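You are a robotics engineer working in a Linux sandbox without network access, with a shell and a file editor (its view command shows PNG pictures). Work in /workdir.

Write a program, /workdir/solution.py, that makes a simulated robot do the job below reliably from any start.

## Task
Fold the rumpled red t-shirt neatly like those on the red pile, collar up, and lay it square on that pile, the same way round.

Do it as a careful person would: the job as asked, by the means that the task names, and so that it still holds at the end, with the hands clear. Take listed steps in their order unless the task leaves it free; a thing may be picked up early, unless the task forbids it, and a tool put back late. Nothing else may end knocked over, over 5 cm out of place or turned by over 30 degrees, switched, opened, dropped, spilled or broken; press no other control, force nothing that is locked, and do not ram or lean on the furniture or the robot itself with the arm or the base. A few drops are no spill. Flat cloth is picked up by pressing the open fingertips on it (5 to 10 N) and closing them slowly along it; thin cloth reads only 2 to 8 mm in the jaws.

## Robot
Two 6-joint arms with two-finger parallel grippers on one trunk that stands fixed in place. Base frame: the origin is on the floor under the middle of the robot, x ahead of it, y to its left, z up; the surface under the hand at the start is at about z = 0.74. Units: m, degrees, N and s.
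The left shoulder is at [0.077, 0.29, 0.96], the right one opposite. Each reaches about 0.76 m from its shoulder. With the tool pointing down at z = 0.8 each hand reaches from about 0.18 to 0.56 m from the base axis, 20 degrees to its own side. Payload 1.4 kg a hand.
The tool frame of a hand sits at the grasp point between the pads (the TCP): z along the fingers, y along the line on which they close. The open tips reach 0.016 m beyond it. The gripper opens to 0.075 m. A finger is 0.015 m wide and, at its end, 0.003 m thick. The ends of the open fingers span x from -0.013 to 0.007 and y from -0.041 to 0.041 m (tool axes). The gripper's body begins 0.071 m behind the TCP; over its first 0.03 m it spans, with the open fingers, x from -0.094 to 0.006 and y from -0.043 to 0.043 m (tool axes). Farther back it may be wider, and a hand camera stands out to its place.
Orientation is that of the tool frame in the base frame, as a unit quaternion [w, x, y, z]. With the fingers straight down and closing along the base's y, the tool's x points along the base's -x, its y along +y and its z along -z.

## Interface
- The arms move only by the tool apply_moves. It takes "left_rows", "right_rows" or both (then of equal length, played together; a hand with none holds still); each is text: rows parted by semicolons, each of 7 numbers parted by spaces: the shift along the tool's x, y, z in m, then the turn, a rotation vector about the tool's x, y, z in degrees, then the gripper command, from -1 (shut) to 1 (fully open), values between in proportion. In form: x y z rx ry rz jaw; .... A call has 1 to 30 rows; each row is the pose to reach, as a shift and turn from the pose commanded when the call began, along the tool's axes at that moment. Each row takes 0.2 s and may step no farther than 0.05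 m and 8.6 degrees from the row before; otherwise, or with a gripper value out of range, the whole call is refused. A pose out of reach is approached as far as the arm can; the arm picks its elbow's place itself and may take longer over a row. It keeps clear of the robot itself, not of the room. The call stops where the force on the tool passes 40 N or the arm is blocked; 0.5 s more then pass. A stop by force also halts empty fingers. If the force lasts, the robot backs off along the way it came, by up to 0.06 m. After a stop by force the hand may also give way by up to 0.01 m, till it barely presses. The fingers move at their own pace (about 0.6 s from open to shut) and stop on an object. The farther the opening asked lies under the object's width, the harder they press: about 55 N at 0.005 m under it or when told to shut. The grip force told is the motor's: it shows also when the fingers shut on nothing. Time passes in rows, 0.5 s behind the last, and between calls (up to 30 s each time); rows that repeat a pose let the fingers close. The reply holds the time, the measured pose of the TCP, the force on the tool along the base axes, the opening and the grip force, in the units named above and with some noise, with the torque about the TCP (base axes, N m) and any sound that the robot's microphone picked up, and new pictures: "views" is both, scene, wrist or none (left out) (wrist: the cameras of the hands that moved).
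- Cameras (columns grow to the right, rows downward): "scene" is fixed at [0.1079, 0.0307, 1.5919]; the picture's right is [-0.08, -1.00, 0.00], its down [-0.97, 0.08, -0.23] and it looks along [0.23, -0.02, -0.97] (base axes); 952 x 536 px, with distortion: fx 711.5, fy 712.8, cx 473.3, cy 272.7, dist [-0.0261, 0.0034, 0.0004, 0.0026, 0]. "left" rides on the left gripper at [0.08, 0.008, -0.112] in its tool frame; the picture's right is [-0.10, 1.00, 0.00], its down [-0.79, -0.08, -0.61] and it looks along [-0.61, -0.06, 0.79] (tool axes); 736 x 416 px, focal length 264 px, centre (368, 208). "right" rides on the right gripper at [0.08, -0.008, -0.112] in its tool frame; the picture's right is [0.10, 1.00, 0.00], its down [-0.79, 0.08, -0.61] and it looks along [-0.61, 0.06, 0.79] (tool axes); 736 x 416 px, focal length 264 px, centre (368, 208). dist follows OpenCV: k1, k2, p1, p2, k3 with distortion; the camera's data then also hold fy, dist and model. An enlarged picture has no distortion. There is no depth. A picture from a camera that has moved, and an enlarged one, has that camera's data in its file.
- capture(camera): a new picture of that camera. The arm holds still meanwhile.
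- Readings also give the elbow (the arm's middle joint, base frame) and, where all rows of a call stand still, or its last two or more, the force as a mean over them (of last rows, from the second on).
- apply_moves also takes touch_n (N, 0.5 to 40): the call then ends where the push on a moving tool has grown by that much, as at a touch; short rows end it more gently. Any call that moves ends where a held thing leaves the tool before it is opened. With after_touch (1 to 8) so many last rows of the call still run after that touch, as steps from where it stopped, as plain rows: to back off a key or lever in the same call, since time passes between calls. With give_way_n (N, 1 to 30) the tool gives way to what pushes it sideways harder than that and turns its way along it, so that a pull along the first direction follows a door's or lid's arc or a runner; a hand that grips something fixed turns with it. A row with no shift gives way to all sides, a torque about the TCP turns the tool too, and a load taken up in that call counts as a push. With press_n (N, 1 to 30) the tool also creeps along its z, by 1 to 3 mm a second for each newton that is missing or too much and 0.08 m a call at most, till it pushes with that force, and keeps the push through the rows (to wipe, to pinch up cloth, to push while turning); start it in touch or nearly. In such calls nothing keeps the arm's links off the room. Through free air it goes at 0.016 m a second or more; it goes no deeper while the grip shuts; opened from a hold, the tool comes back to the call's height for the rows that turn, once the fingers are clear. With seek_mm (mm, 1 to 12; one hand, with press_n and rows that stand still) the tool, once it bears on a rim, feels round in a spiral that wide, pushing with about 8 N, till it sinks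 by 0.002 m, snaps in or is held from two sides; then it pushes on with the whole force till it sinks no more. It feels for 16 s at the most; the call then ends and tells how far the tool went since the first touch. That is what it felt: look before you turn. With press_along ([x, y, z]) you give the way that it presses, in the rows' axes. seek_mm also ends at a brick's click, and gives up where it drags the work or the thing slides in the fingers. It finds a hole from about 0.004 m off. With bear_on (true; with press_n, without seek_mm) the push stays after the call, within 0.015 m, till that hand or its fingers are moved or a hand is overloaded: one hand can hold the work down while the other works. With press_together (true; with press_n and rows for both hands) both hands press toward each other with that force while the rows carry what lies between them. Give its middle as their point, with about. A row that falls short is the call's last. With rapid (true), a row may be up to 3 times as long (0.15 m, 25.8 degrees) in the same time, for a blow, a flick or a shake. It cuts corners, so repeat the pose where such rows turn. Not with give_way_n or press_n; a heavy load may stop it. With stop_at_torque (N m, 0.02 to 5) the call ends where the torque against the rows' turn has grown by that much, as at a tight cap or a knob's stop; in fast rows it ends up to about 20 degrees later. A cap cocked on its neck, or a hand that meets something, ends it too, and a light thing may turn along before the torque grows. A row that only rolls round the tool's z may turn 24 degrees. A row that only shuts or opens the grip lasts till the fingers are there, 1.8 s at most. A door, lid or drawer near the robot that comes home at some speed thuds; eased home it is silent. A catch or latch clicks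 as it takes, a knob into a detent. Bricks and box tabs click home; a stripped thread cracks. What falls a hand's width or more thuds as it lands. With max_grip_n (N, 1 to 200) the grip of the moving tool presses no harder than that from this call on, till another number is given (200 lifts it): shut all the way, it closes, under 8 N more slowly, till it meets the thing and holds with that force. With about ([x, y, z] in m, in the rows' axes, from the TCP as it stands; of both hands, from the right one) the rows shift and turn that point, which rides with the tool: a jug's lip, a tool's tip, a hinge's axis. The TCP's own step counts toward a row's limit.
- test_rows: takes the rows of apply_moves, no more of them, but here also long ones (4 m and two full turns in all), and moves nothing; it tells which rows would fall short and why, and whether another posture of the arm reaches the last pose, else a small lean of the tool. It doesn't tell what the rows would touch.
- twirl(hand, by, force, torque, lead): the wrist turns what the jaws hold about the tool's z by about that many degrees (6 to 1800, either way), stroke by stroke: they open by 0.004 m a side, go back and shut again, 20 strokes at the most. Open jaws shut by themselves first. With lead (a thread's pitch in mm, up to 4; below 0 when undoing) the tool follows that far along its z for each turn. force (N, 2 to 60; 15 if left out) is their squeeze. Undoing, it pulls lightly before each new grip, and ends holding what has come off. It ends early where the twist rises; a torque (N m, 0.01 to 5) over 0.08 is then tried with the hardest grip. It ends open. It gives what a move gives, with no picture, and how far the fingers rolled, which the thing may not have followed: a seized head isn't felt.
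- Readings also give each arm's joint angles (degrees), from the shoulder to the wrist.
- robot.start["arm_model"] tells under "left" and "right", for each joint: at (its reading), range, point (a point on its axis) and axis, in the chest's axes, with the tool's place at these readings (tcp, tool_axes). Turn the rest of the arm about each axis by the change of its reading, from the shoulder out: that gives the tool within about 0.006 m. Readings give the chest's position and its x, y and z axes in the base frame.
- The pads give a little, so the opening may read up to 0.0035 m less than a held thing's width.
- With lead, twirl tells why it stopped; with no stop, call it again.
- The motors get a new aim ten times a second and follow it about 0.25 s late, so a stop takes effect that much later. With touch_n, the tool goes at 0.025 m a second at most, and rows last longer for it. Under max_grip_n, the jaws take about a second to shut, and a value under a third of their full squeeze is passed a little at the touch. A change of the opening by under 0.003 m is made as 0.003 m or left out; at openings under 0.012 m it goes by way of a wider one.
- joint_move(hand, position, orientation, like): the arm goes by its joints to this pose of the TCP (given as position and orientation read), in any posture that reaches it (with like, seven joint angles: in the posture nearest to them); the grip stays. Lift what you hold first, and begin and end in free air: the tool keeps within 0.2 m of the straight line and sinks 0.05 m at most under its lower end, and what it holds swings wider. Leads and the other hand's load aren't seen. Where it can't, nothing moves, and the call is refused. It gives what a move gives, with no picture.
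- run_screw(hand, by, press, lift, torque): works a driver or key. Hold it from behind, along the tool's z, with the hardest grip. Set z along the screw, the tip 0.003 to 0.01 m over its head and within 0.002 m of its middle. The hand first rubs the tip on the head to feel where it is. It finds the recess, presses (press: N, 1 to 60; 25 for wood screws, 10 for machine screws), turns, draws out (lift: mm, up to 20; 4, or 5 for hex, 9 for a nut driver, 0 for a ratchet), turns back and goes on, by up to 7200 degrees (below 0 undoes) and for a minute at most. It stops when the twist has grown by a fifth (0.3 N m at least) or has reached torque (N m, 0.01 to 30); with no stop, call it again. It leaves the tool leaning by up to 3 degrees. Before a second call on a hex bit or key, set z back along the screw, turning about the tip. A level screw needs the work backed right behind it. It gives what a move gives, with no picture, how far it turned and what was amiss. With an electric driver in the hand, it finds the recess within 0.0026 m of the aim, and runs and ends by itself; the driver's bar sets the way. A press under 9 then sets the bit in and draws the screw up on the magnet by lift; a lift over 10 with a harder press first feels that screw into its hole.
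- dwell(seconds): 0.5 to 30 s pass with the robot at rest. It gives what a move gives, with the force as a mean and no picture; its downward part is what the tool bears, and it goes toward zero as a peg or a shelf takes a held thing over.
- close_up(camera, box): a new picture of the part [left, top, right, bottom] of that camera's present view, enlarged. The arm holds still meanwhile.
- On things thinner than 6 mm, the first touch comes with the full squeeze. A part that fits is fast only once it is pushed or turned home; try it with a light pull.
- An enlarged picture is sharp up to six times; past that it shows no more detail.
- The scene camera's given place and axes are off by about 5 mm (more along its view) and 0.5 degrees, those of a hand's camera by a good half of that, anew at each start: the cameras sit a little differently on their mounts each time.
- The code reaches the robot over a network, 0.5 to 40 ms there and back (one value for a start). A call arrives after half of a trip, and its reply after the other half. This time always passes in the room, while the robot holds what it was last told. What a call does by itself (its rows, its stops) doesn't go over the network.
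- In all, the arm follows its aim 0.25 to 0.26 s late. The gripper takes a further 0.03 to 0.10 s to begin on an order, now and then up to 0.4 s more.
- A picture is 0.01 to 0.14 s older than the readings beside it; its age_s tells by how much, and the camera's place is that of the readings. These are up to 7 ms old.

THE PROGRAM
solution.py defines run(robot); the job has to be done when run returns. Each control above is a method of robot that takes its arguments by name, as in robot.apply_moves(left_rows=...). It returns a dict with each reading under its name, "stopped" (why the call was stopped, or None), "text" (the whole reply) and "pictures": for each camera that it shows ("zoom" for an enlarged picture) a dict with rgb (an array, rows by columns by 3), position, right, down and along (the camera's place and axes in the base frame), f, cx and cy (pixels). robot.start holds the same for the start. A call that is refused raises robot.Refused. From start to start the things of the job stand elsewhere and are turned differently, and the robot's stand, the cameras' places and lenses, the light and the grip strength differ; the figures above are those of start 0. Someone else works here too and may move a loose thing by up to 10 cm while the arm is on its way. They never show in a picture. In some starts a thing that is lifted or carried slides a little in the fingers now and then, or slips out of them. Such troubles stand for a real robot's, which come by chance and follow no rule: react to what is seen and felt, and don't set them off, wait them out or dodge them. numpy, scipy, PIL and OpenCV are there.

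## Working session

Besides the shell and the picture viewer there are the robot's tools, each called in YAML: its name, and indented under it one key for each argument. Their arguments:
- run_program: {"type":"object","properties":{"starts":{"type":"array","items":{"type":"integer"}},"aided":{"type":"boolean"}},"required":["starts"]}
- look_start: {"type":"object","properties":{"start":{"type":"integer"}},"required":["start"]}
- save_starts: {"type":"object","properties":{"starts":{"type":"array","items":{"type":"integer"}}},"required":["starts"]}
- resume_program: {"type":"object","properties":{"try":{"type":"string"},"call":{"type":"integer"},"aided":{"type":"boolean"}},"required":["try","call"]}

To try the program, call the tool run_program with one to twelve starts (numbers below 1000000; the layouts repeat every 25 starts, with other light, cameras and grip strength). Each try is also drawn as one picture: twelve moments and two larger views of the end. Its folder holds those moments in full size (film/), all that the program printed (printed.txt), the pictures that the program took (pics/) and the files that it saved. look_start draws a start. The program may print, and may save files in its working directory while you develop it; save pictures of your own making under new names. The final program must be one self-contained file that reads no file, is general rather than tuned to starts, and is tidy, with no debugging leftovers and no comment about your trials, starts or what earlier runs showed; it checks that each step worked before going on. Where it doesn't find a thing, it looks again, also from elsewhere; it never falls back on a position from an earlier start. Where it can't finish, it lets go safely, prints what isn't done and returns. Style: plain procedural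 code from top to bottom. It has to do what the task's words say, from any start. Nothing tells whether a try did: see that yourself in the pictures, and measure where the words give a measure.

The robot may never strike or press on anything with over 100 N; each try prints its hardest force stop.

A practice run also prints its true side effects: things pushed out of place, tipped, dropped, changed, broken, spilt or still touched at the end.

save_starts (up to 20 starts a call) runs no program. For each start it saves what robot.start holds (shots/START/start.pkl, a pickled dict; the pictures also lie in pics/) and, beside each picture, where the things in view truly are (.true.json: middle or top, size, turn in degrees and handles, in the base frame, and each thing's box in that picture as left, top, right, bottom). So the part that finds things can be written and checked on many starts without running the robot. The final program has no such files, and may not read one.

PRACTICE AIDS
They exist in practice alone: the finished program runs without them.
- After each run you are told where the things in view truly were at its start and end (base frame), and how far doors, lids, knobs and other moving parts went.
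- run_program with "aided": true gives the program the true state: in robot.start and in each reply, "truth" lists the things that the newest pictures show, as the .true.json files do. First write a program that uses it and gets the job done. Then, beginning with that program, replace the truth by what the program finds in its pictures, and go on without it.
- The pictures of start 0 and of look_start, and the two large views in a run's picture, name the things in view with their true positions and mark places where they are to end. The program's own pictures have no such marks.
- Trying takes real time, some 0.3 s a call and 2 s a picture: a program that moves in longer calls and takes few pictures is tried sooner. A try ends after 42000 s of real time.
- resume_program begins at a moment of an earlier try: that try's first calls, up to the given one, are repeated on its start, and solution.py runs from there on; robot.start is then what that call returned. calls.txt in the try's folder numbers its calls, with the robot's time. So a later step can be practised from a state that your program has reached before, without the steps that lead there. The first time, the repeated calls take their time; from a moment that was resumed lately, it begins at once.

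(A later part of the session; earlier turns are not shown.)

```bash
cd /workdir && ls && wc -l src/* && cat dev/build.sh && cat src/a_head* src/b_arm*
```

```text
dev
pics
runs
shots
solution.py
src
start0
  121 src/a_head.py
  124 src/b_arm.py
  173 src/c_move.py
  177 src/d_see.py
  190 src/e_find.py
  233 src/f_plan.py
  414 src/g_steps.py
 1432 total
#!/bin/bash
cd /workdir; cat src/?_*.py > solution.py
"""Folds the rumpled t-shirt like those on the pile and lays it on that pile.

The shirt is opened and smoothed by hanging it from both hands and drawing it onto the table: by its
cuffs, then by its hem. Hung from one fold line and laid down to and fro, it becomes a strip with
both sides turned under. Lifted across its middle, the strip doubles, and so it is laid on the pile.
Every step is chosen from a fresh look at the shirt, so a step that fails is made good.
"""
import cv2
import numpy as np
from scipy.spatial import cKDTree
from scipy.spatial.transform import Rotation

# The robot. A pose is: fingertip x, y, z, yaw, lean toward x, lean toward y, opening.
HANDS = ("left", "right")
SIDE = {"left": 1, "right": -1}
BASE = {"left": np.array([0.06, 0.3, 0.96]), "right": np.array([0.06, -0.3, 0.96])}
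JOINT_LOW = np.array([-148, -88, 20, -88, 2, -118])
JOINT_HIGH = np.array([173, 118, 175, 88, 178, 118])
RADII = np.array([0.015, 0.035, 0.06, 0.025, 0.04, 0.04, 0.05, 0.045, 0.055, 0.065, 0.05])
TIP = 0.017
EMPTY_JAWS = 0.0012
HEM_LAYERS = 0.0021
TWO_LAYERS = 0.0028
THREE_LAYERS = 0.0042
PARKS = {"left": (0.2, 0.56), "right": (0.14, -0.58)}
TURNS = np.arange(-3, 4) * 0.75
LEANS = np.array([(x, y) for x in range(-80, 81, 10) for y in range(-80, 81, 10) if np.hypot(x, y) < 87], float)

# The table and the shirts. Places on a shirt are reckoned from the hull of its printed boat.
TABLE = 0.74
TABLE_SIZE = np.array([0.55, 0.9])
PILE_TO_TABLE_MIDDLE = (0.06, 0.3)
PILE_HEIGHT = 0.042
FOLDED_SIZE = np.array([0.222, 0.182])
HALF_BODY = 0.157
STRIP_WIDTH = 0.164
SIDE_FOLD = 0.076
LAST_FOLD = -0.037
MOST_MISS = 0.025
MOST_STICKING_OUT = 0.015
HULL_TO_MIDDLE = 0.08
PRINT_AREA = 0.0036
MOST_ROUNDS = 36

# Ways to lay down cloth that hangs from both hands, reckoned from where the hands end: (toward the
# cloth, to the left). A path's places are: toward the cloth, height, and how much higher one hand is.
BY_CORNERS = {"span": 0.37, "path": [(0.325, 0.4, 0.04), (0.28, 0.32, 0.04), (0.1, 0.125, 0.02), (0, 0.03, -0.02)],
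              "covers": [(-0.03, 0.2), (-0.01, -0.18), (0.1, -0.18), (0.22, 0.19), (0.22, -0.1), (0.35, 0)]}
BY_CUFFS = {"span": 0.42, "path": [(0.33, 0.36, 0), (0.31, 0.29, 0), (0.08, 0.09, 0), (0, 0.02, 0)],
            "covers": [(q, k * t) for q, t in ((-0.06, 0.05), (-0.04, 0.21), (0.05, 0.22), (0.17, 0.16), (0.3, 0.15)) for k in (1, -1)]}
BY_HEM = {"span": 0.29, "path": [(0.435, 0.44, 0), (0.415, 0.395, 0), (0.21, 0.21, 0), (0.06, 0.06, 0), (0, 0.014, 0)],
          "covers": [(q, k * t) for q, t in ((0, 0.14), (0.12, 0.16), (0.25, 0.2), (0.35, 0.18), (0.4, 0.06)) for k in (1, -1)]}
BY_RIM = dict(BY_CUFFS, span=0.44, path=[(0.35, 0.43, 0), (0.33, 0.32, 0), (0.08, 0.09, 0), (0, 0.02, 0)])
BY_FOLD = {"span": 0.11, "path": [(0.21, 0.3, 0), (0.205, 0.19, 0), (0.03, 0.05, 0), (0, 0.02, 0)],
           "covers": [(q, t) for q in (-0.04, 0.09, 0.22) for t in (-0.13, 0.13)]}
TO_AND_FRO = {"span": 0.38, "path": [(-0.03, 0.335, 0), (-0.025, 0.293, 0), (0.116, 0.153, 0), (0.21, 0.141, 0),
                                     (0.146, 0.136, 0), (0.035, 0.045, 0), (0, 0.018, 0)],
              "covers": [(q, t) for q in (-0.025, 0.17) for t in np.linspace(-0.22, 0.22, 9)]}
ONTO_PILE = [(0.115, 0.275), (0.112, 0.228), (0.03, 0.168), (-0.052, 0.088), (-0.086, 0.054)]

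# Charts are views from straight above, in which each cell holds what is seen there.
CELL = 0.002
GRID = np.stack(np.meshgrid(np.arange(0.1, 0.95, CELL), np.arange(-0.8, 0.8, CELL), indexing="ij"), -1)
UNSEEN, OTHER, BLUE, PALE, RED = range(5)

state = {}
import os, re, time, pickle  # dbg
np.set_printoptions(precision=3, suppress=True, linewidth=200)  # dbg
T0 = time.time()  # dbg
def dbg(*a): print(f"[{time.time()-T0:.0f}|{state['reply'].get('time_s')}]", *a, file=open("log.txt", "a"))  # dbg
def which(): return int(re.search(r"start(\d+)", os.getcwd()).group(1))  # dbg
def V(name): return {**dict(redo=0, once=0), **VARIANTS.get(int(os.environ.get("VAR", which() // 100 % 10)), {})}[name]  # dbg
VARIANTS = {7: dict(redo=1), 1: dict(once=1)}  # dbg
def keep(name, **k): state["kept"] = state.get("kept", 0) + 1; pickle.dump(dict(k, state={a: b for a, b in state.items() if a not in ("robot", "last", "steps")}), open(f"k{state['kept']:02d}_{name}.pkl", "wb"))  # dbg


# ---------------------------------------------------------------- plane geometry

def unit(v):
    v = np.asarray(v, float)
    return v / (length(v)[..., None] + 1e-12)


def length(v):
    return np.sqrt(np.einsum("...i,...i", v, v))


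def way(angle):
    return np.stack([np.cos(np.radians(angle)), np.sin(np.radians(angle))], -1)


def heading(v):
    return np.degrees(np.arctan2(v[..., 1], v[..., 0]))


def wrap(angle, period=360):
    return (angle + period / 2) % period - period / 2


def into(frame, points):
    """Points as (ahead, to the left) in a frame, which is (x, y, heading)."""
    return (points - frame[:2]) @ way([frame[2], frame[2] + 90]).T


def out_of(frame, points):
    return frame[:2] + np.asarray(points) @ way([frame[2], frame[2] + 90])


def ahead_of(frame, by):
    return np.r_[out_of(frame, [by, 0]), frame[2]]


def inside(frame, size, points):
    """How far the points lie inside the rectangle of that size around the frame."""
    margins = size / 2 - np.abs(into(frame, points))
    return np.minimum(margins[..., 0], margins[..., 1])


def bearing(hand, point):
    return heading(point[..., :2] - BASE[hand][:2])


# ---------------------------------------------------------------- the arms' postures

def tool_axes(poses):
    angles = np.radians(np.atleast_2d(poses)[:, 3:6])
    zero = np.zeros(len(angles))
    lean = Rotation.from_rotvec(np.c_[angles[:, 2], -angles[:, 1], zero])
    yaw = Rotation.from_rotvec(np.c_[zero, zero, angles[:, 0]])
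    return lean.as_matrix() @ yaw.as_matrix() * [-1, 1, -1]


def measured(hand):
    reply = state["reply"]
    axes = Rotation.from_quat(np.roll(reply[hand + "_orientation"], -1)).as_matrix()
    lean = unit(axes[:2, 2]) * np.degrees(np.arccos(np.clip(-axes[2, 2], -1, 1)))
    pose = np.r_[reply[hand + "_position"] + TIP * axes[:, 2], 0, lean, reply[hand + "_width"]]
    yaw = -heading((tool_axes(pose)[0].T @ axes)[:, 0])
    pose[3] = bearing(hand, pose) + wrap(yaw - bearing(hand, pose))
    return pose


def arm_shape(hand, poses):
    """The room left in the joints, as a length, and the centres of balls that cover hand and arm."""
    poses = np.atleast_2d(poses)
    axes, tip, up = tool_axes(poses), poses[:, :3], np.array([0, 0, 1.0])
    wrist = tip - axes @ [0.044, 0, 0.1665 + TIP]
    out = unit((wrist - BASE[hand]) * [1, 1, 0])
    across = np.cross(up, out)
    pitch = np.arctan2((axes[:, :, 2] * out).sum(1), axes[:, 2, 2]) % (2 * np.pi)
    link = out * np.sin(pitch)[:, None] + up * np.cos(pitch)[:, None]
    motor = np.cross(link, across)
    shoulder, knuckle = BASE[hand] + 0.02 * out, wrist - 0.0738 * link
    span = length(knuckle - shoulder)
    bend = np.arccos(np.clip((span**2 - 0.264**2 - 0.2522**2) / (2 * 0.264 * 0.2522), -1, 1))
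    swing = np.arctan2(((knuckle - shoulder) * out).sum(1), knuckle[:, 2] - shoulder[:, 2])
    swing -= np.arctan2(0.2522 * np.sin(bend), 0.264 + 0.2522 * np.cos(bend))
    elbow = shoulder + 0.264 * (out * np.sin(swing)[:, None] + up * np.cos(swing)[:, None])
    roll = np.arctan2(-(axes[:, :, 1] * motor).sum(1), -(axes[:, :, 0] * motor).sum(1))
    joints = np.degrees(np.c_[-SIDE[hand] * np.arctan2(out[:, 1], out[:, 0]), swing, bend + 0.24,
                              pitch - swing - bend - 0.24, np.arccos((axes[:, :, 2] * across).sum(1)), roll])
    slack = np.minimum(np.minimum(joints - JOINT_LOW, JOINT_HIGH - joints).min(1) / 500, 0.512 - span)
    balls = [tip + axes @ p for p in ([0, 0, -0.015], [-0.02, 0, -0.06], [-0.044, 0, -0.105], [0.08, 0, -0.133])]
    balls += [wrist, wrist + 0.062 * motor] + [knuckle + k * (elbow - knuckle) for k in (0, 0.33, 0.66, 1)]
    return slack, np.stack(balls + [(elbow + shoulder) / 2], 1)


def from_wall(points):
    """How far points lie before the wall behind the table. Till the table is found, the arms stay near."""
    if "table" not in state:
        return 0.62 - points[..., 0]
    return TABLE_SIZE[0] / 2 - (points[..., :2] - state["table"][:2]) @ way(state["table"][2])


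def clearance(hand, poses):
    """How far each pose is from a joint's end, the wall, the table, the pile and the robot's own body."""
    slack, balls = arm_shape(hand, poses)
    wall = from_wall(balls) - RADII - 0.015
    trunk = length(np.maximum(np.abs(balls) - [0.163, 0.42, 0.85], 0)) - RADII
    table = balls[:, 2:, 2] - TABLE - RADII[2:] * 0.8
    if "pile" in state:
        beside = np.maximum(-inside(state["pile"], FOLDED_SIZE, balls[:, 2:, :2] - state["offset"]), 0)
        table = np.minimum(table, np.hypot(beside, balls[:, 2:, 2] - TABLE - PILE_HEIGHT) - RADII[2:])
    posts = balls[:, :6, None] - list(BASE.values())
    posts[..., 2] = np.maximum(posts[..., 2] - 0.2, 0)
    posts = length(posts).min(2) - RADII[:6] - 0.055
    return np.minimum(slack, np.concatenate([wall, trunk, table, posts], 1).min(1))


def arms_apart(left, right):
    """The gaps between two arms, given as their balls. Elbows get more room, as they lag when the hands rise."""
    radii = RADII + 0.02 * (np.arange(len(RADII)) > 7)
    return (length(left[..., :, None, :] - right[..., None, :, :]) - radii - radii[:, None]).min((-2, -1))


def leaned(hand, poses, room=0.004):
    """The poses, each with the least further lean that makes it reachable."""
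    further = np.arange(-60, 96, 5.0)
    tries = np.repeat(poses[:, None], len(further), 1)
    tries[..., 4:6] += further[:, None] * way(bearing(hand, poses))[:, None]
    found = clearance(hand, tries.reshape(-1, 7)).reshape(len(poses), -1)
    return tries[np.arange(len(poses)), np.argmax(np.minimum(found, room) - np.abs(further) * 2e-5, 1)]


def postures(hand, wish, level, before, give):
    """Poses at the wished fingertip place, with their costs. Level ones set both fingertips down at once.

    However a hand leans, its jaws are to close across the wished yaw, give or take so many degrees.
    """
    usual = bearing(hand, wish) if before is None else before[hand][3]
    wish = np.r_[wish[:3], usual + wrap(wish[3] - usual), wish[4:]]
    yaws = wish[3] + give * TURNS
    leans = np.arange(-35, 41, 5.0)[:, None] * way(yaws)[:, None] if level else np.tile(LEANS, (len(yaws), 1, 1))
    poses = np.tile(wish, (*leans.shape[:2], 1))
    poses[..., 3], poses[..., 4:6] = yaws[:, None], leans
    poses = poses.reshape(-1, 7)
    cost = length((poses - wish)[:, 3:6] / [give, 35, 35]) ** 2
    askew = poses[:, 3] - heading(poses[:, 4:6])
    roll = wrap(heading(way(askew) * np.c_[np.cos(np.radians(length(poses[:, 4:6]))), np.ones(len(poses))]) - askew)
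    poses[:, 3] += roll
    cost += (roll / 40) ** 2 + np.maximum(0.015 - clearance(hand, poses), 0) * 1500
    cost += np.maximum(np.abs(poses[:, 3] - bearing(hand, wish)) - 120, 0)
    if before is not None:
        cost += length((poses - before[hand])[:, 4:6] / 70) ** 2
    best = np.argsort(cost)[:70]
    return poses[best], cost[best]


def stance(wishes, level=False, before=None, give=20):
    """Reachable poses for one hand or both, as like the wished ones as may be, and how awkward they are."""
    poses, costs = zip(*[postures(hand, wishes[hand], level, before, give) if hand in wishes else (state[hand][None], np.zeros(1))
                         for hand in HANDS])
    gap = arms_apart(arm_shape("left", poses[0])[1][:, None], arm_shape("right", poses[1])[1])
    cost = costs[0][:, None] + costs[1] + np.maximum(0.015 - gap, 0) * 1500
    best = np.unravel_index(np.argmin(cost), cost.shape)
    return {hand: choices[k] for hand, choices, k in zip(HANDS, poses, best) if hand in wishes}, cost[best]


def stances(all_wishes, give=20):
    """The legs of a move through these wishes, with postures that follow smoothly on one another."""
    legs = [present()]
    for wishes in all_wishes:
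        legs.append(dict(stance(wishes, before=legs[-1], give=give)[0], step=0.04))
    return legs[1:]
```

```bash
cd /workdir && cat src/c_move*
```

```text
# ---------------------------------------------------------------- moving

def play(paths, rapid=False):
    """Sends the hands along their paths, a pose a row. Tells whether they got to the end."""
    for hand, path in paths.items():  # dbg
        if clearance(hand, path).min() < 0: dbg("!! tight", hand, path[clearance(hand, path).argmin()], clearance(hand, path).min().round(3))  # dbg
    if least_gap(paths) < 0.003: dbg("!! arms", least_gap(paths).round(3))  # dbg
    for first in range(0, len(next(iter(paths.values()))), 30):
        rows = {}
        for hand, path in paths.items():
            part = np.vstack([state[hand], path[first:first + 30]])
            axes = tool_axes(part)
            tcp = part[:, :3] - TIP * axes[:, :, 2]
            turn = np.degrees(Rotation.from_matrix(axes[0].T @ axes).as_rotvec())
            numbers = np.c_[(tcp - tcp[0]) @ axes[0], turn, np.clip(part[:, 6] / 0.0375 - 1, -1, 1)]
            rows[hand + "_rows"] = ";".join(" ".join(f"{v:.5f}" for v in row) for row in numbers[1:])
        try:
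            reply = state["reply"] = state["robot"].apply_moves(rapid=rapid, **rows)
        except state["robot"].Refused as refusal:
            print("A move was refused:", refusal)
            return False
        cut_short = reply["stopped"] or "out of reach" in reply["text"] or "now the measured one" in reply["text"]
        for hand, path in paths.items():
            end = path[first:first + 30][-1]
            state[hand] = np.r_[measured(hand)[:6], state[hand][6]] if cut_short else end
        dbg("   ", *[f"|{h[0]} {measured(h)[:3]} {measured(h)[3:6].round()} e={((measured(h) - state[h])[:3] * 1000).round()} F={reply[h + '_contact_force']} w={reply[h + '_width']}" for h in paths], [l for l in reply["text"].split("\n") if l and not l.startswith(("time_s", "left_", "right_", "chest", "left joints", "right joints"))] or "")  # dbg
        if cut_short:
            return False
    return True


def route(legs):
    """Cuts legs into rows. A leg maps hands to their next poses, and may give the "step" of a row."""
    paths = {hand: [state[hand]] for hand in HANDS if any(hand in leg for leg in legs)}
    limits = []
    for leg in legs:
        step = leg.get("step", 0.044)
        turn = 7.5 * max(step / 0.044, 1)
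        ways = {hand: leg.get(hand, path[-1]) - path[-1] for hand, path in paths.items()}
        count = int(max(max(length(w[:3]) / step, length(w[3:6]) / turn) for w in ways.values()) + 0.99) or 1
        limits += [1.1 * turn] * count
        for hand, path in paths.items():
            path.extend(leaned(hand, path[-1] + np.outer(np.arange(1, count + 1) / count, ways[hand])))
    turns = [Rotation.from_matrix(tool_axes(path)) for path in paths.values()]
    parts = (np.degrees(np.max([(t[:-1].inv() * t[1:]).magnitude() for t in turns], 0)) // limits + 1).astype(int)
    times = np.concatenate([k + np.arange(1, n + 1) / n for k, n in enumerate(parts)])
    return {hand: np.stack([np.interp(times, np.arange(len(path)), column) for column in np.transpose(path)], 1)
            for hand, path in paths.items()}


def least_gap(paths):
    return arms_apart(*[arm_shape(hand, paths.get(hand, state[hand]))[1] for hand in HANDS]).min()


def move(*legs):
    return play(route(legs))


def pose_at(point, height, yaw, opening=0.0, lean=(0, 0)):
    """A pose over a place on the charts, which lie a little off from where the hands reckon they are."""
    if inside(state["pile"], FOLDED_SIZE, point) > -0.03 and height > 0:
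        height = max(height, PILE_HEIGHT + 0.012)
    point = point - max(0.035 - from_wall(point), 0) * way(state["table"][2])
    return np.r_[point + state["offset"], TABLE + height, yaw, lean, opening]


def raised(poses, by, opening=None):
    return {hand: np.r_[p[:2], p[2] + by, p[3:6], p[6] if opening is None else opening] for hand, p in poses.items()}


def present(hands=HANDS):
    return {hand: state[hand] for hand in hands}


def travel(goals, first=()):
    """Swings empty hands round their shoulders to the goals, clear above all that lies on the table."""
    legs = [{} for _ in range(4)]
    for hand, goal in goals.items():
        ends = np.array([first[-1].get(hand, state[hand]) if first else state[hand], goal])
        radii, angles = length(ends[:, :2] - BASE[hand][:2]), bearing(hand, ends)
        far = length(ends[1, :2] - ends[0, :2]) > 0.06
        for leg, share, least in zip(legs, (0, 0.33, 0.67, 1), (0.1, 0.15, 0.15, 0.1)):
            blend = np.array([1 - share, share])
            leg[hand] = blend @ ends
            leg[hand][:3] = *(BASE[hand][:2] + blend @ radii * way(blend @ angles)), max(leg[hand][2], TABLE + least * far)
    found = []
    for order in ([HANDS], [["left"], ["right"]], [["right"], ["left"]])[:2 * len(goals) - 1]:
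        swing = [dict({h: leg[h] for h in hands if h in leg}, step=0.075) for hands in order for leg in legs]
        found.append(route([*first, *swing, goals]))
        if least_gap(found[-1]) > 0.003:
            break
    return play(max(found, key=lambda paths: round(least_gap(paths), 3)), rapid=True)


def unwind(hand, goal):
    """Brings an arm that is caught in a wrong posture to the goal by its joints."""
    robot, axes = state["robot"], tool_axes(goal)[0]
    try:
        state["reply"] = robot.joint_move(hand=hand, position=(goal[:3] - TIP * axes[:, 2]).tolist(), like=list(robot.start[hand + "_joint angles"]),
                                          orientation=np.roll(Rotation.from_matrix(axes).as_quat(), 1).tolist())
        dbg("!! unwound", hand, measured(hand), goal, state["reply"]["text"])  # dbg
        state[hand] = np.r_[(measured(hand) if state["reply"]["stopped"] else goal)[:6], state[hand][6]]
    except robot.Refused as refusal:
        print("A move was refused:", refusal)


def park(first=()):
    """Takes both arms out of the scene camera's view of the table."""
    goals = {}
    for hand in HANDS:
        place = np.array(PARKS[hand])
        if length(state[hand][:2] - place) > 0.02:
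            roll = np.clip(state[hand][3] - bearing(hand, place), -70, 70)
            goals[hand] = np.r_[place, TABLE + 0.22, bearing(hand, place) + roll, 0, 0, 0.035]
    if goals and not travel(goals, first):
        for hand, goal in goals.items():
            if not travel({hand: goal}):
                unwind(hand, goal)
    for hand in goals:
        if length((measured(hand) - state[hand])[:6] / [1, 1, 1, 300, 300, 300]) > 0.02:
            dbg("!! resync", hand, measured(hand) - state[hand])  # dbg
            state[hand] = np.r_[measured(hand)[:6], state[hand][6]]


def let_go():
    """Opens the fingers a little where they are, draws them out of the cloth and parks the arms."""
    shut = present([hand for hand in HANDS if state[hand][6] == 0])
    legs = [raised(shut, by, 0.028) for by in (0.003, 0.006, 0.055) if shut]
    for hand in shut:
        legs[-1][hand][:2] -= 0.04 * tool_axes(shut[hand])[0, :2, 2]
    park(legs)


def holds(hand):
    return state[hand][6] == 0 and EMPTY_JAWS < state["reply"][hand + "_width"] < 0.02


def pinch(goals, force):
    """Presses the open fingertips on the cloth at the goals and shuts them along it. Gives the heights of the touches."""
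    lags = {hand: (measured(hand) - state[hand])[2] for hand in goals}
    lags = {hand: lag - np.clip(lag, -0.002, 0.002) for hand, lag in lags.items()}
    if not move(raised(goals, 0.024), dict(raised(goals, 0.002), step=0.0075)):
        return {}
    for _ in range(6):
        pushes = {h: state["reply"][h + "_contact_force"][2] + 1500 * ((measured(h) - state[h])[2] - lags[h]) for h in goals}
        deeper = {h: state[h] - np.eye(7)[2] * np.clip((force - pushes[h]) / 2500, 0.002, 0.005) for h in goals if pushes[h] < force}
        if not deeper or not move(deeper):
            break
    heights = {hand: measured(hand)[2] - TABLE for hand in goals}
    shut = raised(present(goals), -0.001, 0)
    for pose in shut.values():
        pose[:2] -= 0.002 * way(pose[3])
    move(shut, shut, raised(shut, 0.002))
    if any(state["reply"][hand + "_width"] > 0.009 for hand in goals):
        move(raised(present(goals), 0, 0))
    return heights


def between(left, right):
    """The true way from the right fingertips to the left ones, given the hands' poses."""
    return (left - right)[:3] - state["bias"]["left"] + state["bias"]["right"]


def tauten(most):
    """Draws the hands apart till the cloth between them holds them back, and gives their distance."""
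    while True:
        across, span = between(state["left"], state["right"]), length(between(*map(measured, HANDS)))
        apart = {hand: state[hand] + np.r_[SIDE[hand] * 0.01 * unit(across), 0, 0, 0, 0] for hand in HANDS}
        apart = {hand: pose for hand, pose in apart.items() if from_wall(pose[:2] - state["offset"]) > 0.03}
        if length(across) - span > 0.009 or length(across) > most or not apart or not move(apart):
            return span
```

```bash
cd /workdir && cat src/d_see* src/e_find*
```

```text
# ---------------------------------------------------------------- pictures

def disc(radius):
    return cv2.getStructuringElement(cv2.MORPH_ELLIPSE, (2 * radius + 1, 2 * radius + 1))


def grown(mask, radius):
    return cv2.dilate(mask.astype(np.uint8), disc(radius)) > 0


def shrunk(mask, radius):
    return cv2.erode(mask.astype(np.uint8), disc(radius), borderValue=0) > 0


def patches(mask, least_area):
    """The connected parts of a chart's mask with their holes filled, the largest first."""
    borders = cv2.findContours(mask.astype(np.uint8), cv2.RETR_EXTERNAL, cv2.CHAIN_APPROX_SIMPLE)[0]
    borders = sorted((b for b in borders if cv2.contourArea(b) * CELL**2 > least_area), key=cv2.contourArea)
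    return [cv2.fillPoly(np.zeros(mask.shape, np.uint8), [b], 1) > 0 for b in borders[::-1]]


def area(mask):
    return np.count_nonzero(mask) * CELL**2


def value_at(chart, points):
    cells = np.clip(np.rint((points - GRID[0, 0]) / CELL).astype(int), 0, np.array(chart.shape) - 1)
    return chart[cells[..., 0], cells[..., 1]]


def camera_axes(picture):
    return np.array([picture["right"], picture["down"], picture["along"]])


def project(picture, points):
    """The column, row and depth at which points appear in a picture."""
    x, y, depth = np.moveaxis(((points - picture["position"]) @ camera_axes(picture).T).astype(np.float32), -1, 0)
    x, y = (np.clip(v / np.maximum(depth, 1e-4), -2, 2) for v in (x, y))
    k1, k2, p1, p2, k3 = picture.get("dist", np.zeros(5))
    r = x * x + y * y
    gain = 1 + r * (k1 + r * (k2 + r * k3))
    x, y = x * gain + 2 * p1 * x * y + p2 * (r + 2 * x * x), y * gain + p1 * (r + 2 * y * y) + 2 * p2 * x * y
    return picture["f"] * x + picture["cx"], picture.get("fy", picture["f"]) * y + picture["cy"], depth


def from_above(picture, image, height):
    """An image of the picture's size, charted as if all in it lay at that height over the table."""
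    columns, rows, _ = project(picture, np.dstack([GRID, np.full(GRID.shape[:2], TABLE + height)]))
    return cv2.remap(image, columns.astype(np.float32), rows.astype(np.float32), cv2.INTER_NEAREST)


def behind_gripper(column, row, opening):
    """By how many pixels a place in a hand's picture lies within the outline of its own gripper."""
    halves = np.array([-150, 14, 52, 90, 160]) + opening * np.array([-900, 950, 1350, 1700, 700])
    return np.minimum(np.interp(row, [0, 160, 225, 285, 310], halves) - np.abs(column - 368), row - 160)


def sort_colours(picture, camera):
    """What each pixel shows. The shirt's front is red; its back and its sleeves are pale."""
    red, green, blue = np.moveaxis(np.log(cv2.GaussianBlur(picture["rgb"].astype(np.float32), (0, 0), 1) + 4), -1, 0)
    redness = red - green - 0.55 * (green - blue)
    kinds = np.full(red.shape, OTHER, np.uint8)
    cloth = redness > 0.2 + np.maximum(green - blue - 0.4, 0) + 0.5 * np.maximum(3.4 - red, 0)
    if cloth.any():
        kinds[cloth] = PALE
        level = np.percentile(redness[cloth], 70)
        level = max(level, 0.85 * state["first red"].setdefault(camera, level))
        kinds[cloth & (cv2.blur(redness, (3, 3)) > 0.72 * level)] = RED
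    kinds[blue - green > 0.03] = BLUE
    for hand in HANDS:
        if hand == camera:
            kinds[behind_gripper(*np.indices(kinds.shape)[::-1], state["reply"][hand + "_width"]) > 0] = UNSEEN
            continue
        for column, row, depth, radius in zip(*project(picture, arm_shape(hand, measured(hand))[1][0]), RADII):
            if depth > 0.08:
                cv2.circle(kinds, (int(column), int(row)), int(picture["f"] * (radius + 0.012) / depth), UNSEEN, -1)
    return kinds


def take_picture(camera):
    reply = state["robot"].capture(camera=camera)
    picture = dict(reply["pictures"][camera])
    state["truth"] = reply.get("truth") or state.get("truth")  # dbg
    picture["kinds"] = sort_colours(picture, camera)
    if camera == "scene": state["scene"] = {k: v for k, v in picture.items() if k not in ("rgb", "kinds")}  # dbg
    state["last"] = picture  # dbg
    return picture


def chart_of(picture, height=0.006):
    return from_above(picture, picture["kinds"], height)


def overlook(hand, frame, size):
    """A pose from which the hand's camera sees a rectangle on the table, from as nearly above it as it can."""
    place, view, focal = state["mounts"][hand]
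    leans = LEANS[length(LEANS) < 65]
    yaws = bearing(hand, frame) + np.arange(-105, 106, 15)
    poses = np.array([(0, 0, 0, yaw, *lean, 0) for yaw in yaws for lean in leans])
    axes = tool_axes(poses)
    marks = out_of(frame, [size * (i, j) for i in np.linspace(-0.5, 0.5, 5) for j in np.linspace(-0.5, 0.5, 5)])
    found = []
    for back, height in ((0, 0.42), (0.07, 0.42), (0.14, 0.4), (0.21, 0.38)):
        eye = np.r_[out_of(frame, [-back, 0]), TABLE + height]
        x, y, depth = np.moveaxis((np.c_[marks, np.full(len(marks), TABLE + 0.04)] - eye) @ axes @ view.T, -1, 0)
        column, row = 368 + focal * x / np.maximum(depth, 0.01), 208 + focal * y / np.maximum(depth, 0.01)
        free = np.min([-behind_gripper(column, row, 0), row, 416 - row, 350 - np.abs(column - 368)], (0, 2))
        poses[:, :3] = eye - axes @ place
        cost = np.maximum(22 - free, 0) / 5 + np.maximum(0.015 - clearance(hand, poses), 0) * 2000 + back * 15
        cost += length(poses[:, 4:6]) / 60 + np.abs(poses[:, 3] - state[hand][3]) / 200
        found.append((cost.min(), poses[cost.argmin()].copy()))
    return min(found, key=lambda f: f[0])[1]


def edges(mask, seen):
    """The (row, column) places along a mask's edge where both sides are seen, and the way outward at each."""
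    soft = cv2.GaussianBlur(mask.astype(np.float32), (0, 0), 1.2)
    at = np.nonzero((soft > 0.5) & ~shrunk(soft > 0.5, 1) & shrunk(seen, 5))
    outward = -unit(np.stack([slope[at] for slope in np.gradient(soft)], -1))
    return np.stack(at, -1) + outward / 2, outward


def corrected(picture, tip, error):
    """A hand's picture with its camera turned about the fingertips and shifted."""
    turn = Rotation.from_rotvec(error[3:]).as_matrix()
    axes = {name: turn @ picture[name] for name in ("right", "down", "along")}
    return dict(picture, position=tip + turn @ (picture["position"] - tip) + error[:3], **axes)


def landing(picture, pixels):
    """Where the rays through (row, column) places meet cloth that lies on the table."""
    slopes = (pixels[:, ::-1] - [picture["cx"], picture["cy"]]) / picture["f"]
    rays = np.c_[slopes, np.ones(len(slopes))] @ camera_axes(picture)
    return picture["position"][:2] + rays[:, :2] * (picture["position"][2] - TABLE - 0.006) / np.maximum(-rays[:, 2:], 0.01)


def by_pile(picture, points, margin):
    """Whether places on the table lie at the pile, or behind it as the picture sees them."""
    eye = picture["position"]
    on_sight_line = points + (eye[:2] - points) * PILE_HEIGHT / (eye[2] - TABLE)
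    return inside(state["pile"], FOLDED_SIZE, np.array([points, on_sight_line])).max(0) > -margin


def register(hand, picture, chart):
    """Fits the cloth's edges in a hand's picture to the chart: the hand's error, and the share of edges that fit."""
    cells, normals = edges(chart >= PALE, chart != UNSEEN)
    marks = GRID[0, 0] + cells * CELL
    cloth, light = picture["kinds"] >= PALE, cv2.blur(picture["rgb"][..., 0], (5, 5))
    dark = shrunk(~cloth & (light < 0.33 * np.percentile(light, 95)), 6)
    pixels, outward = edges(cloth & grown(shrunk(cloth, 6), 12), (picture["kinds"] != UNSEEN) & ~grown(dark, 6))
    tip, eye = measured(hand)[:3], picture["position"]
    spots = landing(picture, pixels)
    steep = length(spots - eye[:2]) < 2.5 * (eye[2] - TABLE)
    free = ~by_pile(picture, spots - state["offset"], 0.03) & (inside(state["table"], TABLE_SIZE, spots) > 0)
    chosen = np.flatnonzero(steep & free)[::2]
    expected, spread = np.r_[-state["offset"], 0, 0, 0, 0], np.array([state["doubt"]] * 2 + [0.004] + [0.05] * 3)
    if len(chosen) < 30 or len(marks) < 30:
        return expected, 0
    pixels, outward, error = pixels[chosen], outward[chosen], expected
    tree = cKDTree(np.c_[marks, 0.02 * normals])
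    for gate in np.geomspace(0.03, 0.004, 14):
        spots = landing(corrected(picture, tip, error), pixels)
        steps = landing(corrected(picture, tip, error), pixels + outward) - spots
        nearest = tree.query(np.c_[spots, 0.02 * unit(steps)])[1]
        normal, miss = normals[nearest], spots - marks[nearest]
        charted = value_at(chart, spots) != UNSEEN
        slant = np.abs((normal * (spots - eye[:2])).sum(1)) / (eye[2] - TABLE)
        weight = charted * np.sqrt(np.minimum(length(steps), 0.002) / 0.01) / (0.0015 + 0.004 * slant + 0.01 * length(spots - tip[:2]))
        weight /= 1 + (length(miss) / gate) ** 2
        moved = [landing(corrected(picture, tip, error + 1e-4 * e), pixels) - spots for e in np.eye(6)]
        slopes = (np.array(moved) * normal).sum(-1).T / 1e-4
        system = np.vstack([slopes * weight[:, None], np.diag(1 / spread)])
        wanted = np.r_[-(miss * normal).sum(1) * weight, (expected - error) / spread]
        error = error + np.linalg.lstsq(system, wanted, rcond=None)[0]
    return error, np.count_nonzero(charted & (length(miss) < 0.005 + 0.006 * slant)) / max(np.count_nonzero(charted), 30)


# ---------------------------------------------------------------- the pile and the table

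def find_print(chart, garment):
    """The frame of the boat on a garment, at its hull and headed for the collar, and how much of it shows."""
    hulls = patches(garment & (chart == BLUE), 0.0003)
    if not hulls:
        return None, 0
    hull = GRID[hulls[0]]
    white = GRID[garment & (chart == OTHER)] - hull.mean(0)
    white = white[length(white) < 0.09]
    if len(white) < 150:
        return None, 0
    up = np.linalg.eigh(np.cov(hull.T))[1][:, 0]
    up *= np.sign(up @ white.mean(0))
    return np.r_[hull.mean(0), heading(up)], (len(hull) + len(white)) * CELL**2 / PRINT_AREA


def find_pile(picture):
    """The frame of the pile's top shirt as a picture shows it, or None."""
    chart = chart_of(picture, PILE_HEIGHT)
    near = length(GRID - state["pile"][:2]) < 0.22 if "pile" in state else True
    for patch in patches((chart >= PALE) & near, 0.012):
        boat, shown = find_print(chart, patch)
        if shown > 0.75 and area(patch) < 0.055:
            return ahead_of(boat, HULL_TO_MIDDLE)
    return None


def follow_pile(scene):
    """Notes where the pile is now, if the scene picture shows it."""
    pile = find_pile(scene)
    if pile is not None and length((pile - state["pile"]) / [1, 1, 200]) < 0.14:
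        state["pile"] = pile


def feel_for_pile():
    """Looks at the pile's print from just above it, and gives its middle as the hands reckon places."""
    pile = state["pile"]
    middle = pile[:2] + state["offset"]
    for _ in range(3):
        wish = np.r_[middle - 0.035 * way(pile[2]), TABLE + PILE_HEIGHT + 0.045, pile[2], 0, 0, 0]
        travel(stance({"right": wish})[0])
        chart = chart_of(take_picture("right"), PILE_HEIGHT)
        hulls = patches((chart == BLUE) & (length(GRID - middle + HULL_TO_MIDDLE * way(pile[2])) < 0.1), 0.0002)
        if not hulls:
            break
        guess, middle = middle, GRID[hulls[0]].mean(0) + HULL_TO_MIDDLE * way(pile[2])
        dbg("pile felt", guess, middle, area(hulls[0]), (chart[grown(hulls[0], 2)] == UNSEEN).any())  # dbg
        if not (chart[grown(hulls[0], 2)] == UNSEEN).any():
            break
    return middle


def search_pile(scene):
    """Looks with the hands' cameras at places beside the shirt that the scene camera misses."""
    chart = chart_of(scene)
    cloth = patches(chart >= PALE, 0.012)
    centre = GRID[cloth[0] if cloth else chart != UNSEEN].mean(0)
    places = [centre + reach * way(angle) for angle, reach in ((-90, 0.3), (0, 0), (-45, 0.3), (90, 0.3), (45, 0.3))]
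    for place in sorted(places, key=lambda p: (chart[length(GRID - p) < 0.16] != UNSEEN).all()):
        hand = "left" if place[1] > 0.1 else "right"
        travel({hand: overlook(hand, np.r_[place, bearing(hand, place)], np.array([0.26, 0.3]))})
        pile = find_pile(take_picture(hand))
        dbg("search", place, pile)  # dbg
        if pile is not None:
            return pile
        park()
    return None


def find_table(scene, guess):
    """Fits the table's outline, which is brighter than what surrounds it, near a guess."""
    bright = np.log(cv2.GaussianBlur(scene["rgb"].astype(np.float32), (0, 0), 1.5)[..., :2].mean(-1) + 20)
    chart = chart_of(scene, 0)
    usable = shrunk((chart != UNSEEN) & (chart != RED), 6) & ((GRID[..., 0] > 0.235) | (np.abs(GRID[..., 1]) > 0.52))
    slopes = np.stack(np.gradient(from_above(scene, bright, 0)), -1)
    usable &= length(slopes) > 0.008
    places, slopes = GRID[usable], slopes[usable] / np.maximum(length(slopes[usable]), 0.03)[:, None]
    shifts = np.arange(-0.14, 0.14, 0.004)
    found = []
    for angle in guess[2] + np.arange(-9, 9.1, 0.5):
        frame = np.r_[guess[:2], angle]
        at, rise = into(frame, places), slopes @ way([angle, angle + 90]).T
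        score, shift = 0, np.zeros(2)
        for axis in (0, 1):
            votes = -60 * np.abs(shifts[1:] - 0.002)
            for side in (1, -1):
                weights = np.maximum(-side * rise[:, axis] - np.abs(rise[:, 1 - axis]), 0)
                weights *= np.abs(at[:, 1 - axis]) < TABLE_SIZE[1 - axis] / 2
                counts = np.histogram(at[:, axis] - side * TABLE_SIZE[axis] / 2, shifts, weights=weights)[0]
                votes = votes + np.convolve(counts, [0.25, 0.5, 0.25], "same")
            score, shift[axis] = score + votes.max(), shifts[votes.argmax()] + 0.002
        found.append((score, np.r_[out_of(frame, shift), angle]))
    return max(found, key=lambda f: f[0])[1]


def survey():
    """Finds the pile and the table that it lies on."""
    park()
    scene = take_picture("scene")
    pile = seen_from_above = find_pile(scene)
    if pile is None:
        pile = search_pile(scene)
    if pile is None:
        return False
    state["pile"] = pile
    state["table"] = find_table(scene, np.r_[out_of(pile, PILE_TO_TABLE_MIDDLE), pile[2]])
    if seen_from_above is None:
        pile[2] = state["table"][2]
        pile[:2] = feel_for_pile()
        state["table"] = find_table(scene, np.r_[out_of(pile, PILE_TO_TABLE_MIDDLE), pile[2]])
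    in_view = from_above(scene, np.ones(scene["kinds"].shape, np.uint8), 0)
    state["in view"] = CELL * (cv2.distanceTransform(in_view, cv2.DIST_L2, 3) - cv2.distanceTransform(1 - in_view, cv2.DIST_L2, 3))
    dbg("pile", pile, "table", state["table"], into(state["table"], pile[:2]))  # dbg
    return True


# ---------------------------------------------------------------- the shirt

def chart_beside_pile(picture):
    """A chart of the table in which the pile, and what it hides, counts as unseen."""
    return np.where(by_pile(picture, GRID, 0.012), UNSEEN, chart_of(picture))


def look():
    """Charts the shirt with the arms out of the way. A hand's camera adds what the scene camera misses."""
    park()
    scene = take_picture("scene")
    if not state["covered"]:
        follow_pile(scene)
    chart = chart_beside_pile(scene)
    on_table = inside(state["table"], TABLE_SIZE, GRID)
    for looks in range(3):
        found = patches(grown(shrunk((chart >= BLUE) & (on_table > -0.02), 1), 1) & grown(chart >= PALE, 8), 0.012)
        hidden = (chart == UNSEEN) & (on_table > 0.01) & (inside(state["pile"], FOLDED_SIZE, GRID) < -0.05)
        missing = GRID[hidden & grown(found[0], 2)] if found else GRID[shrunk(hidden, 25) & (GRID[..., 0] > 0.2)]
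        if len(missing) < 50 or looks == 2:
            break
        place = missing[length(missing - missing[0]) < 0.35].mean(0)
        hand = "left" if place[1] > 0 else "right"
        travel({hand: overlook(hand, np.r_[place, bearing(hand, place)], np.array([0.22, 0.22]))})
        picture = take_picture(hand)
        error, fit = register(hand, picture, chart)
        dbg("filled in", hand, place, error[:3], np.degrees(error[3:]).round(1), round(fit, 2))  # dbg
        chart = np.where(chart == UNSEEN, chart_beside_pile(corrected(picture, measured(hand)[:3], error)), chart)
    keep("look", chart=chart, mask=found[0] if found else None)  # dbg
    return describe(chart, found[0]) if found else None


def section(places, axis, at):
    """Where places begin and end along the line on which the coordinate of that axis has this value."""
    on_line = places[np.abs(places[:, axis] - at) < 0.003, 1 - axis]
    return np.array([on_line.min() - 0.001, on_line.max() + 0.001]) if len(on_line) else np.zeros(2)


def describe(chart, mask):
    """The shirt's outline and pale parts. Where its front shows, also its frame: the hull, the way to the neck."""
    pale = [GRID[patch] for patch in patches(grown(shrunk(mask & (chart == PALE), 2), 2), 0.0002)]
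    shirt = {"chart": chart, "mask": mask, "points": GRID[mask], "pale": pale, "frame": None, "neck": None}
    boat, shown = find_print(chart, mask)
    if shown < 0.45:
        boat, shown = find_print(chart, patches(shrunk(grown(mask, 16), 16) | mask, 0)[0])
    if shown < 0.45:
        return shirt
    necks = [part for part in pale if length(into(boat, part.mean(0)) - [0.16, 0]) < 0.05 and len(part) < 1000]
    if necks:
        shirt["neck"] = necks[0].mean(0)
        shirt["pale"] = [part for part in pale if part is not necks[0]]
    return dict(shirt, frame=boat)


def sections_in_view(shirt, frame, stations):
    """Those of the distances ahead at which both rims of the shirt are seen, and where the rims lie there."""
    places = into(frame, shirt["points"])
    rims = np.array([section(places, 0, at) for at in stations])
    outside = out_of(frame, np.dstack([np.c_[stations, stations], rims + [-0.005, 0.005]]))
    seen = (value_at(shirt["chart"], outside) != UNSEEN).all(1)
    return (stations[seen], rims[seen]) if seen.sum() > 2 else (stations, rims)


def straightened(shirt, stations):
    """A frame along the middle of the shirt's outline at these distances ahead of the hull, and the shirt in it."""
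    frame = shirt["frame"]
    for _ in range(2):
        seen, rims = sections_in_view(shirt, frame, stations)
        slope, aside = np.polyfit(seen, rims.mean(1), 1)
        frame = np.r_[out_of(frame, [0, aside]), frame[2] + np.degrees(np.arctan(slope))]
    return frame, into(frame, shirt["points"])
```

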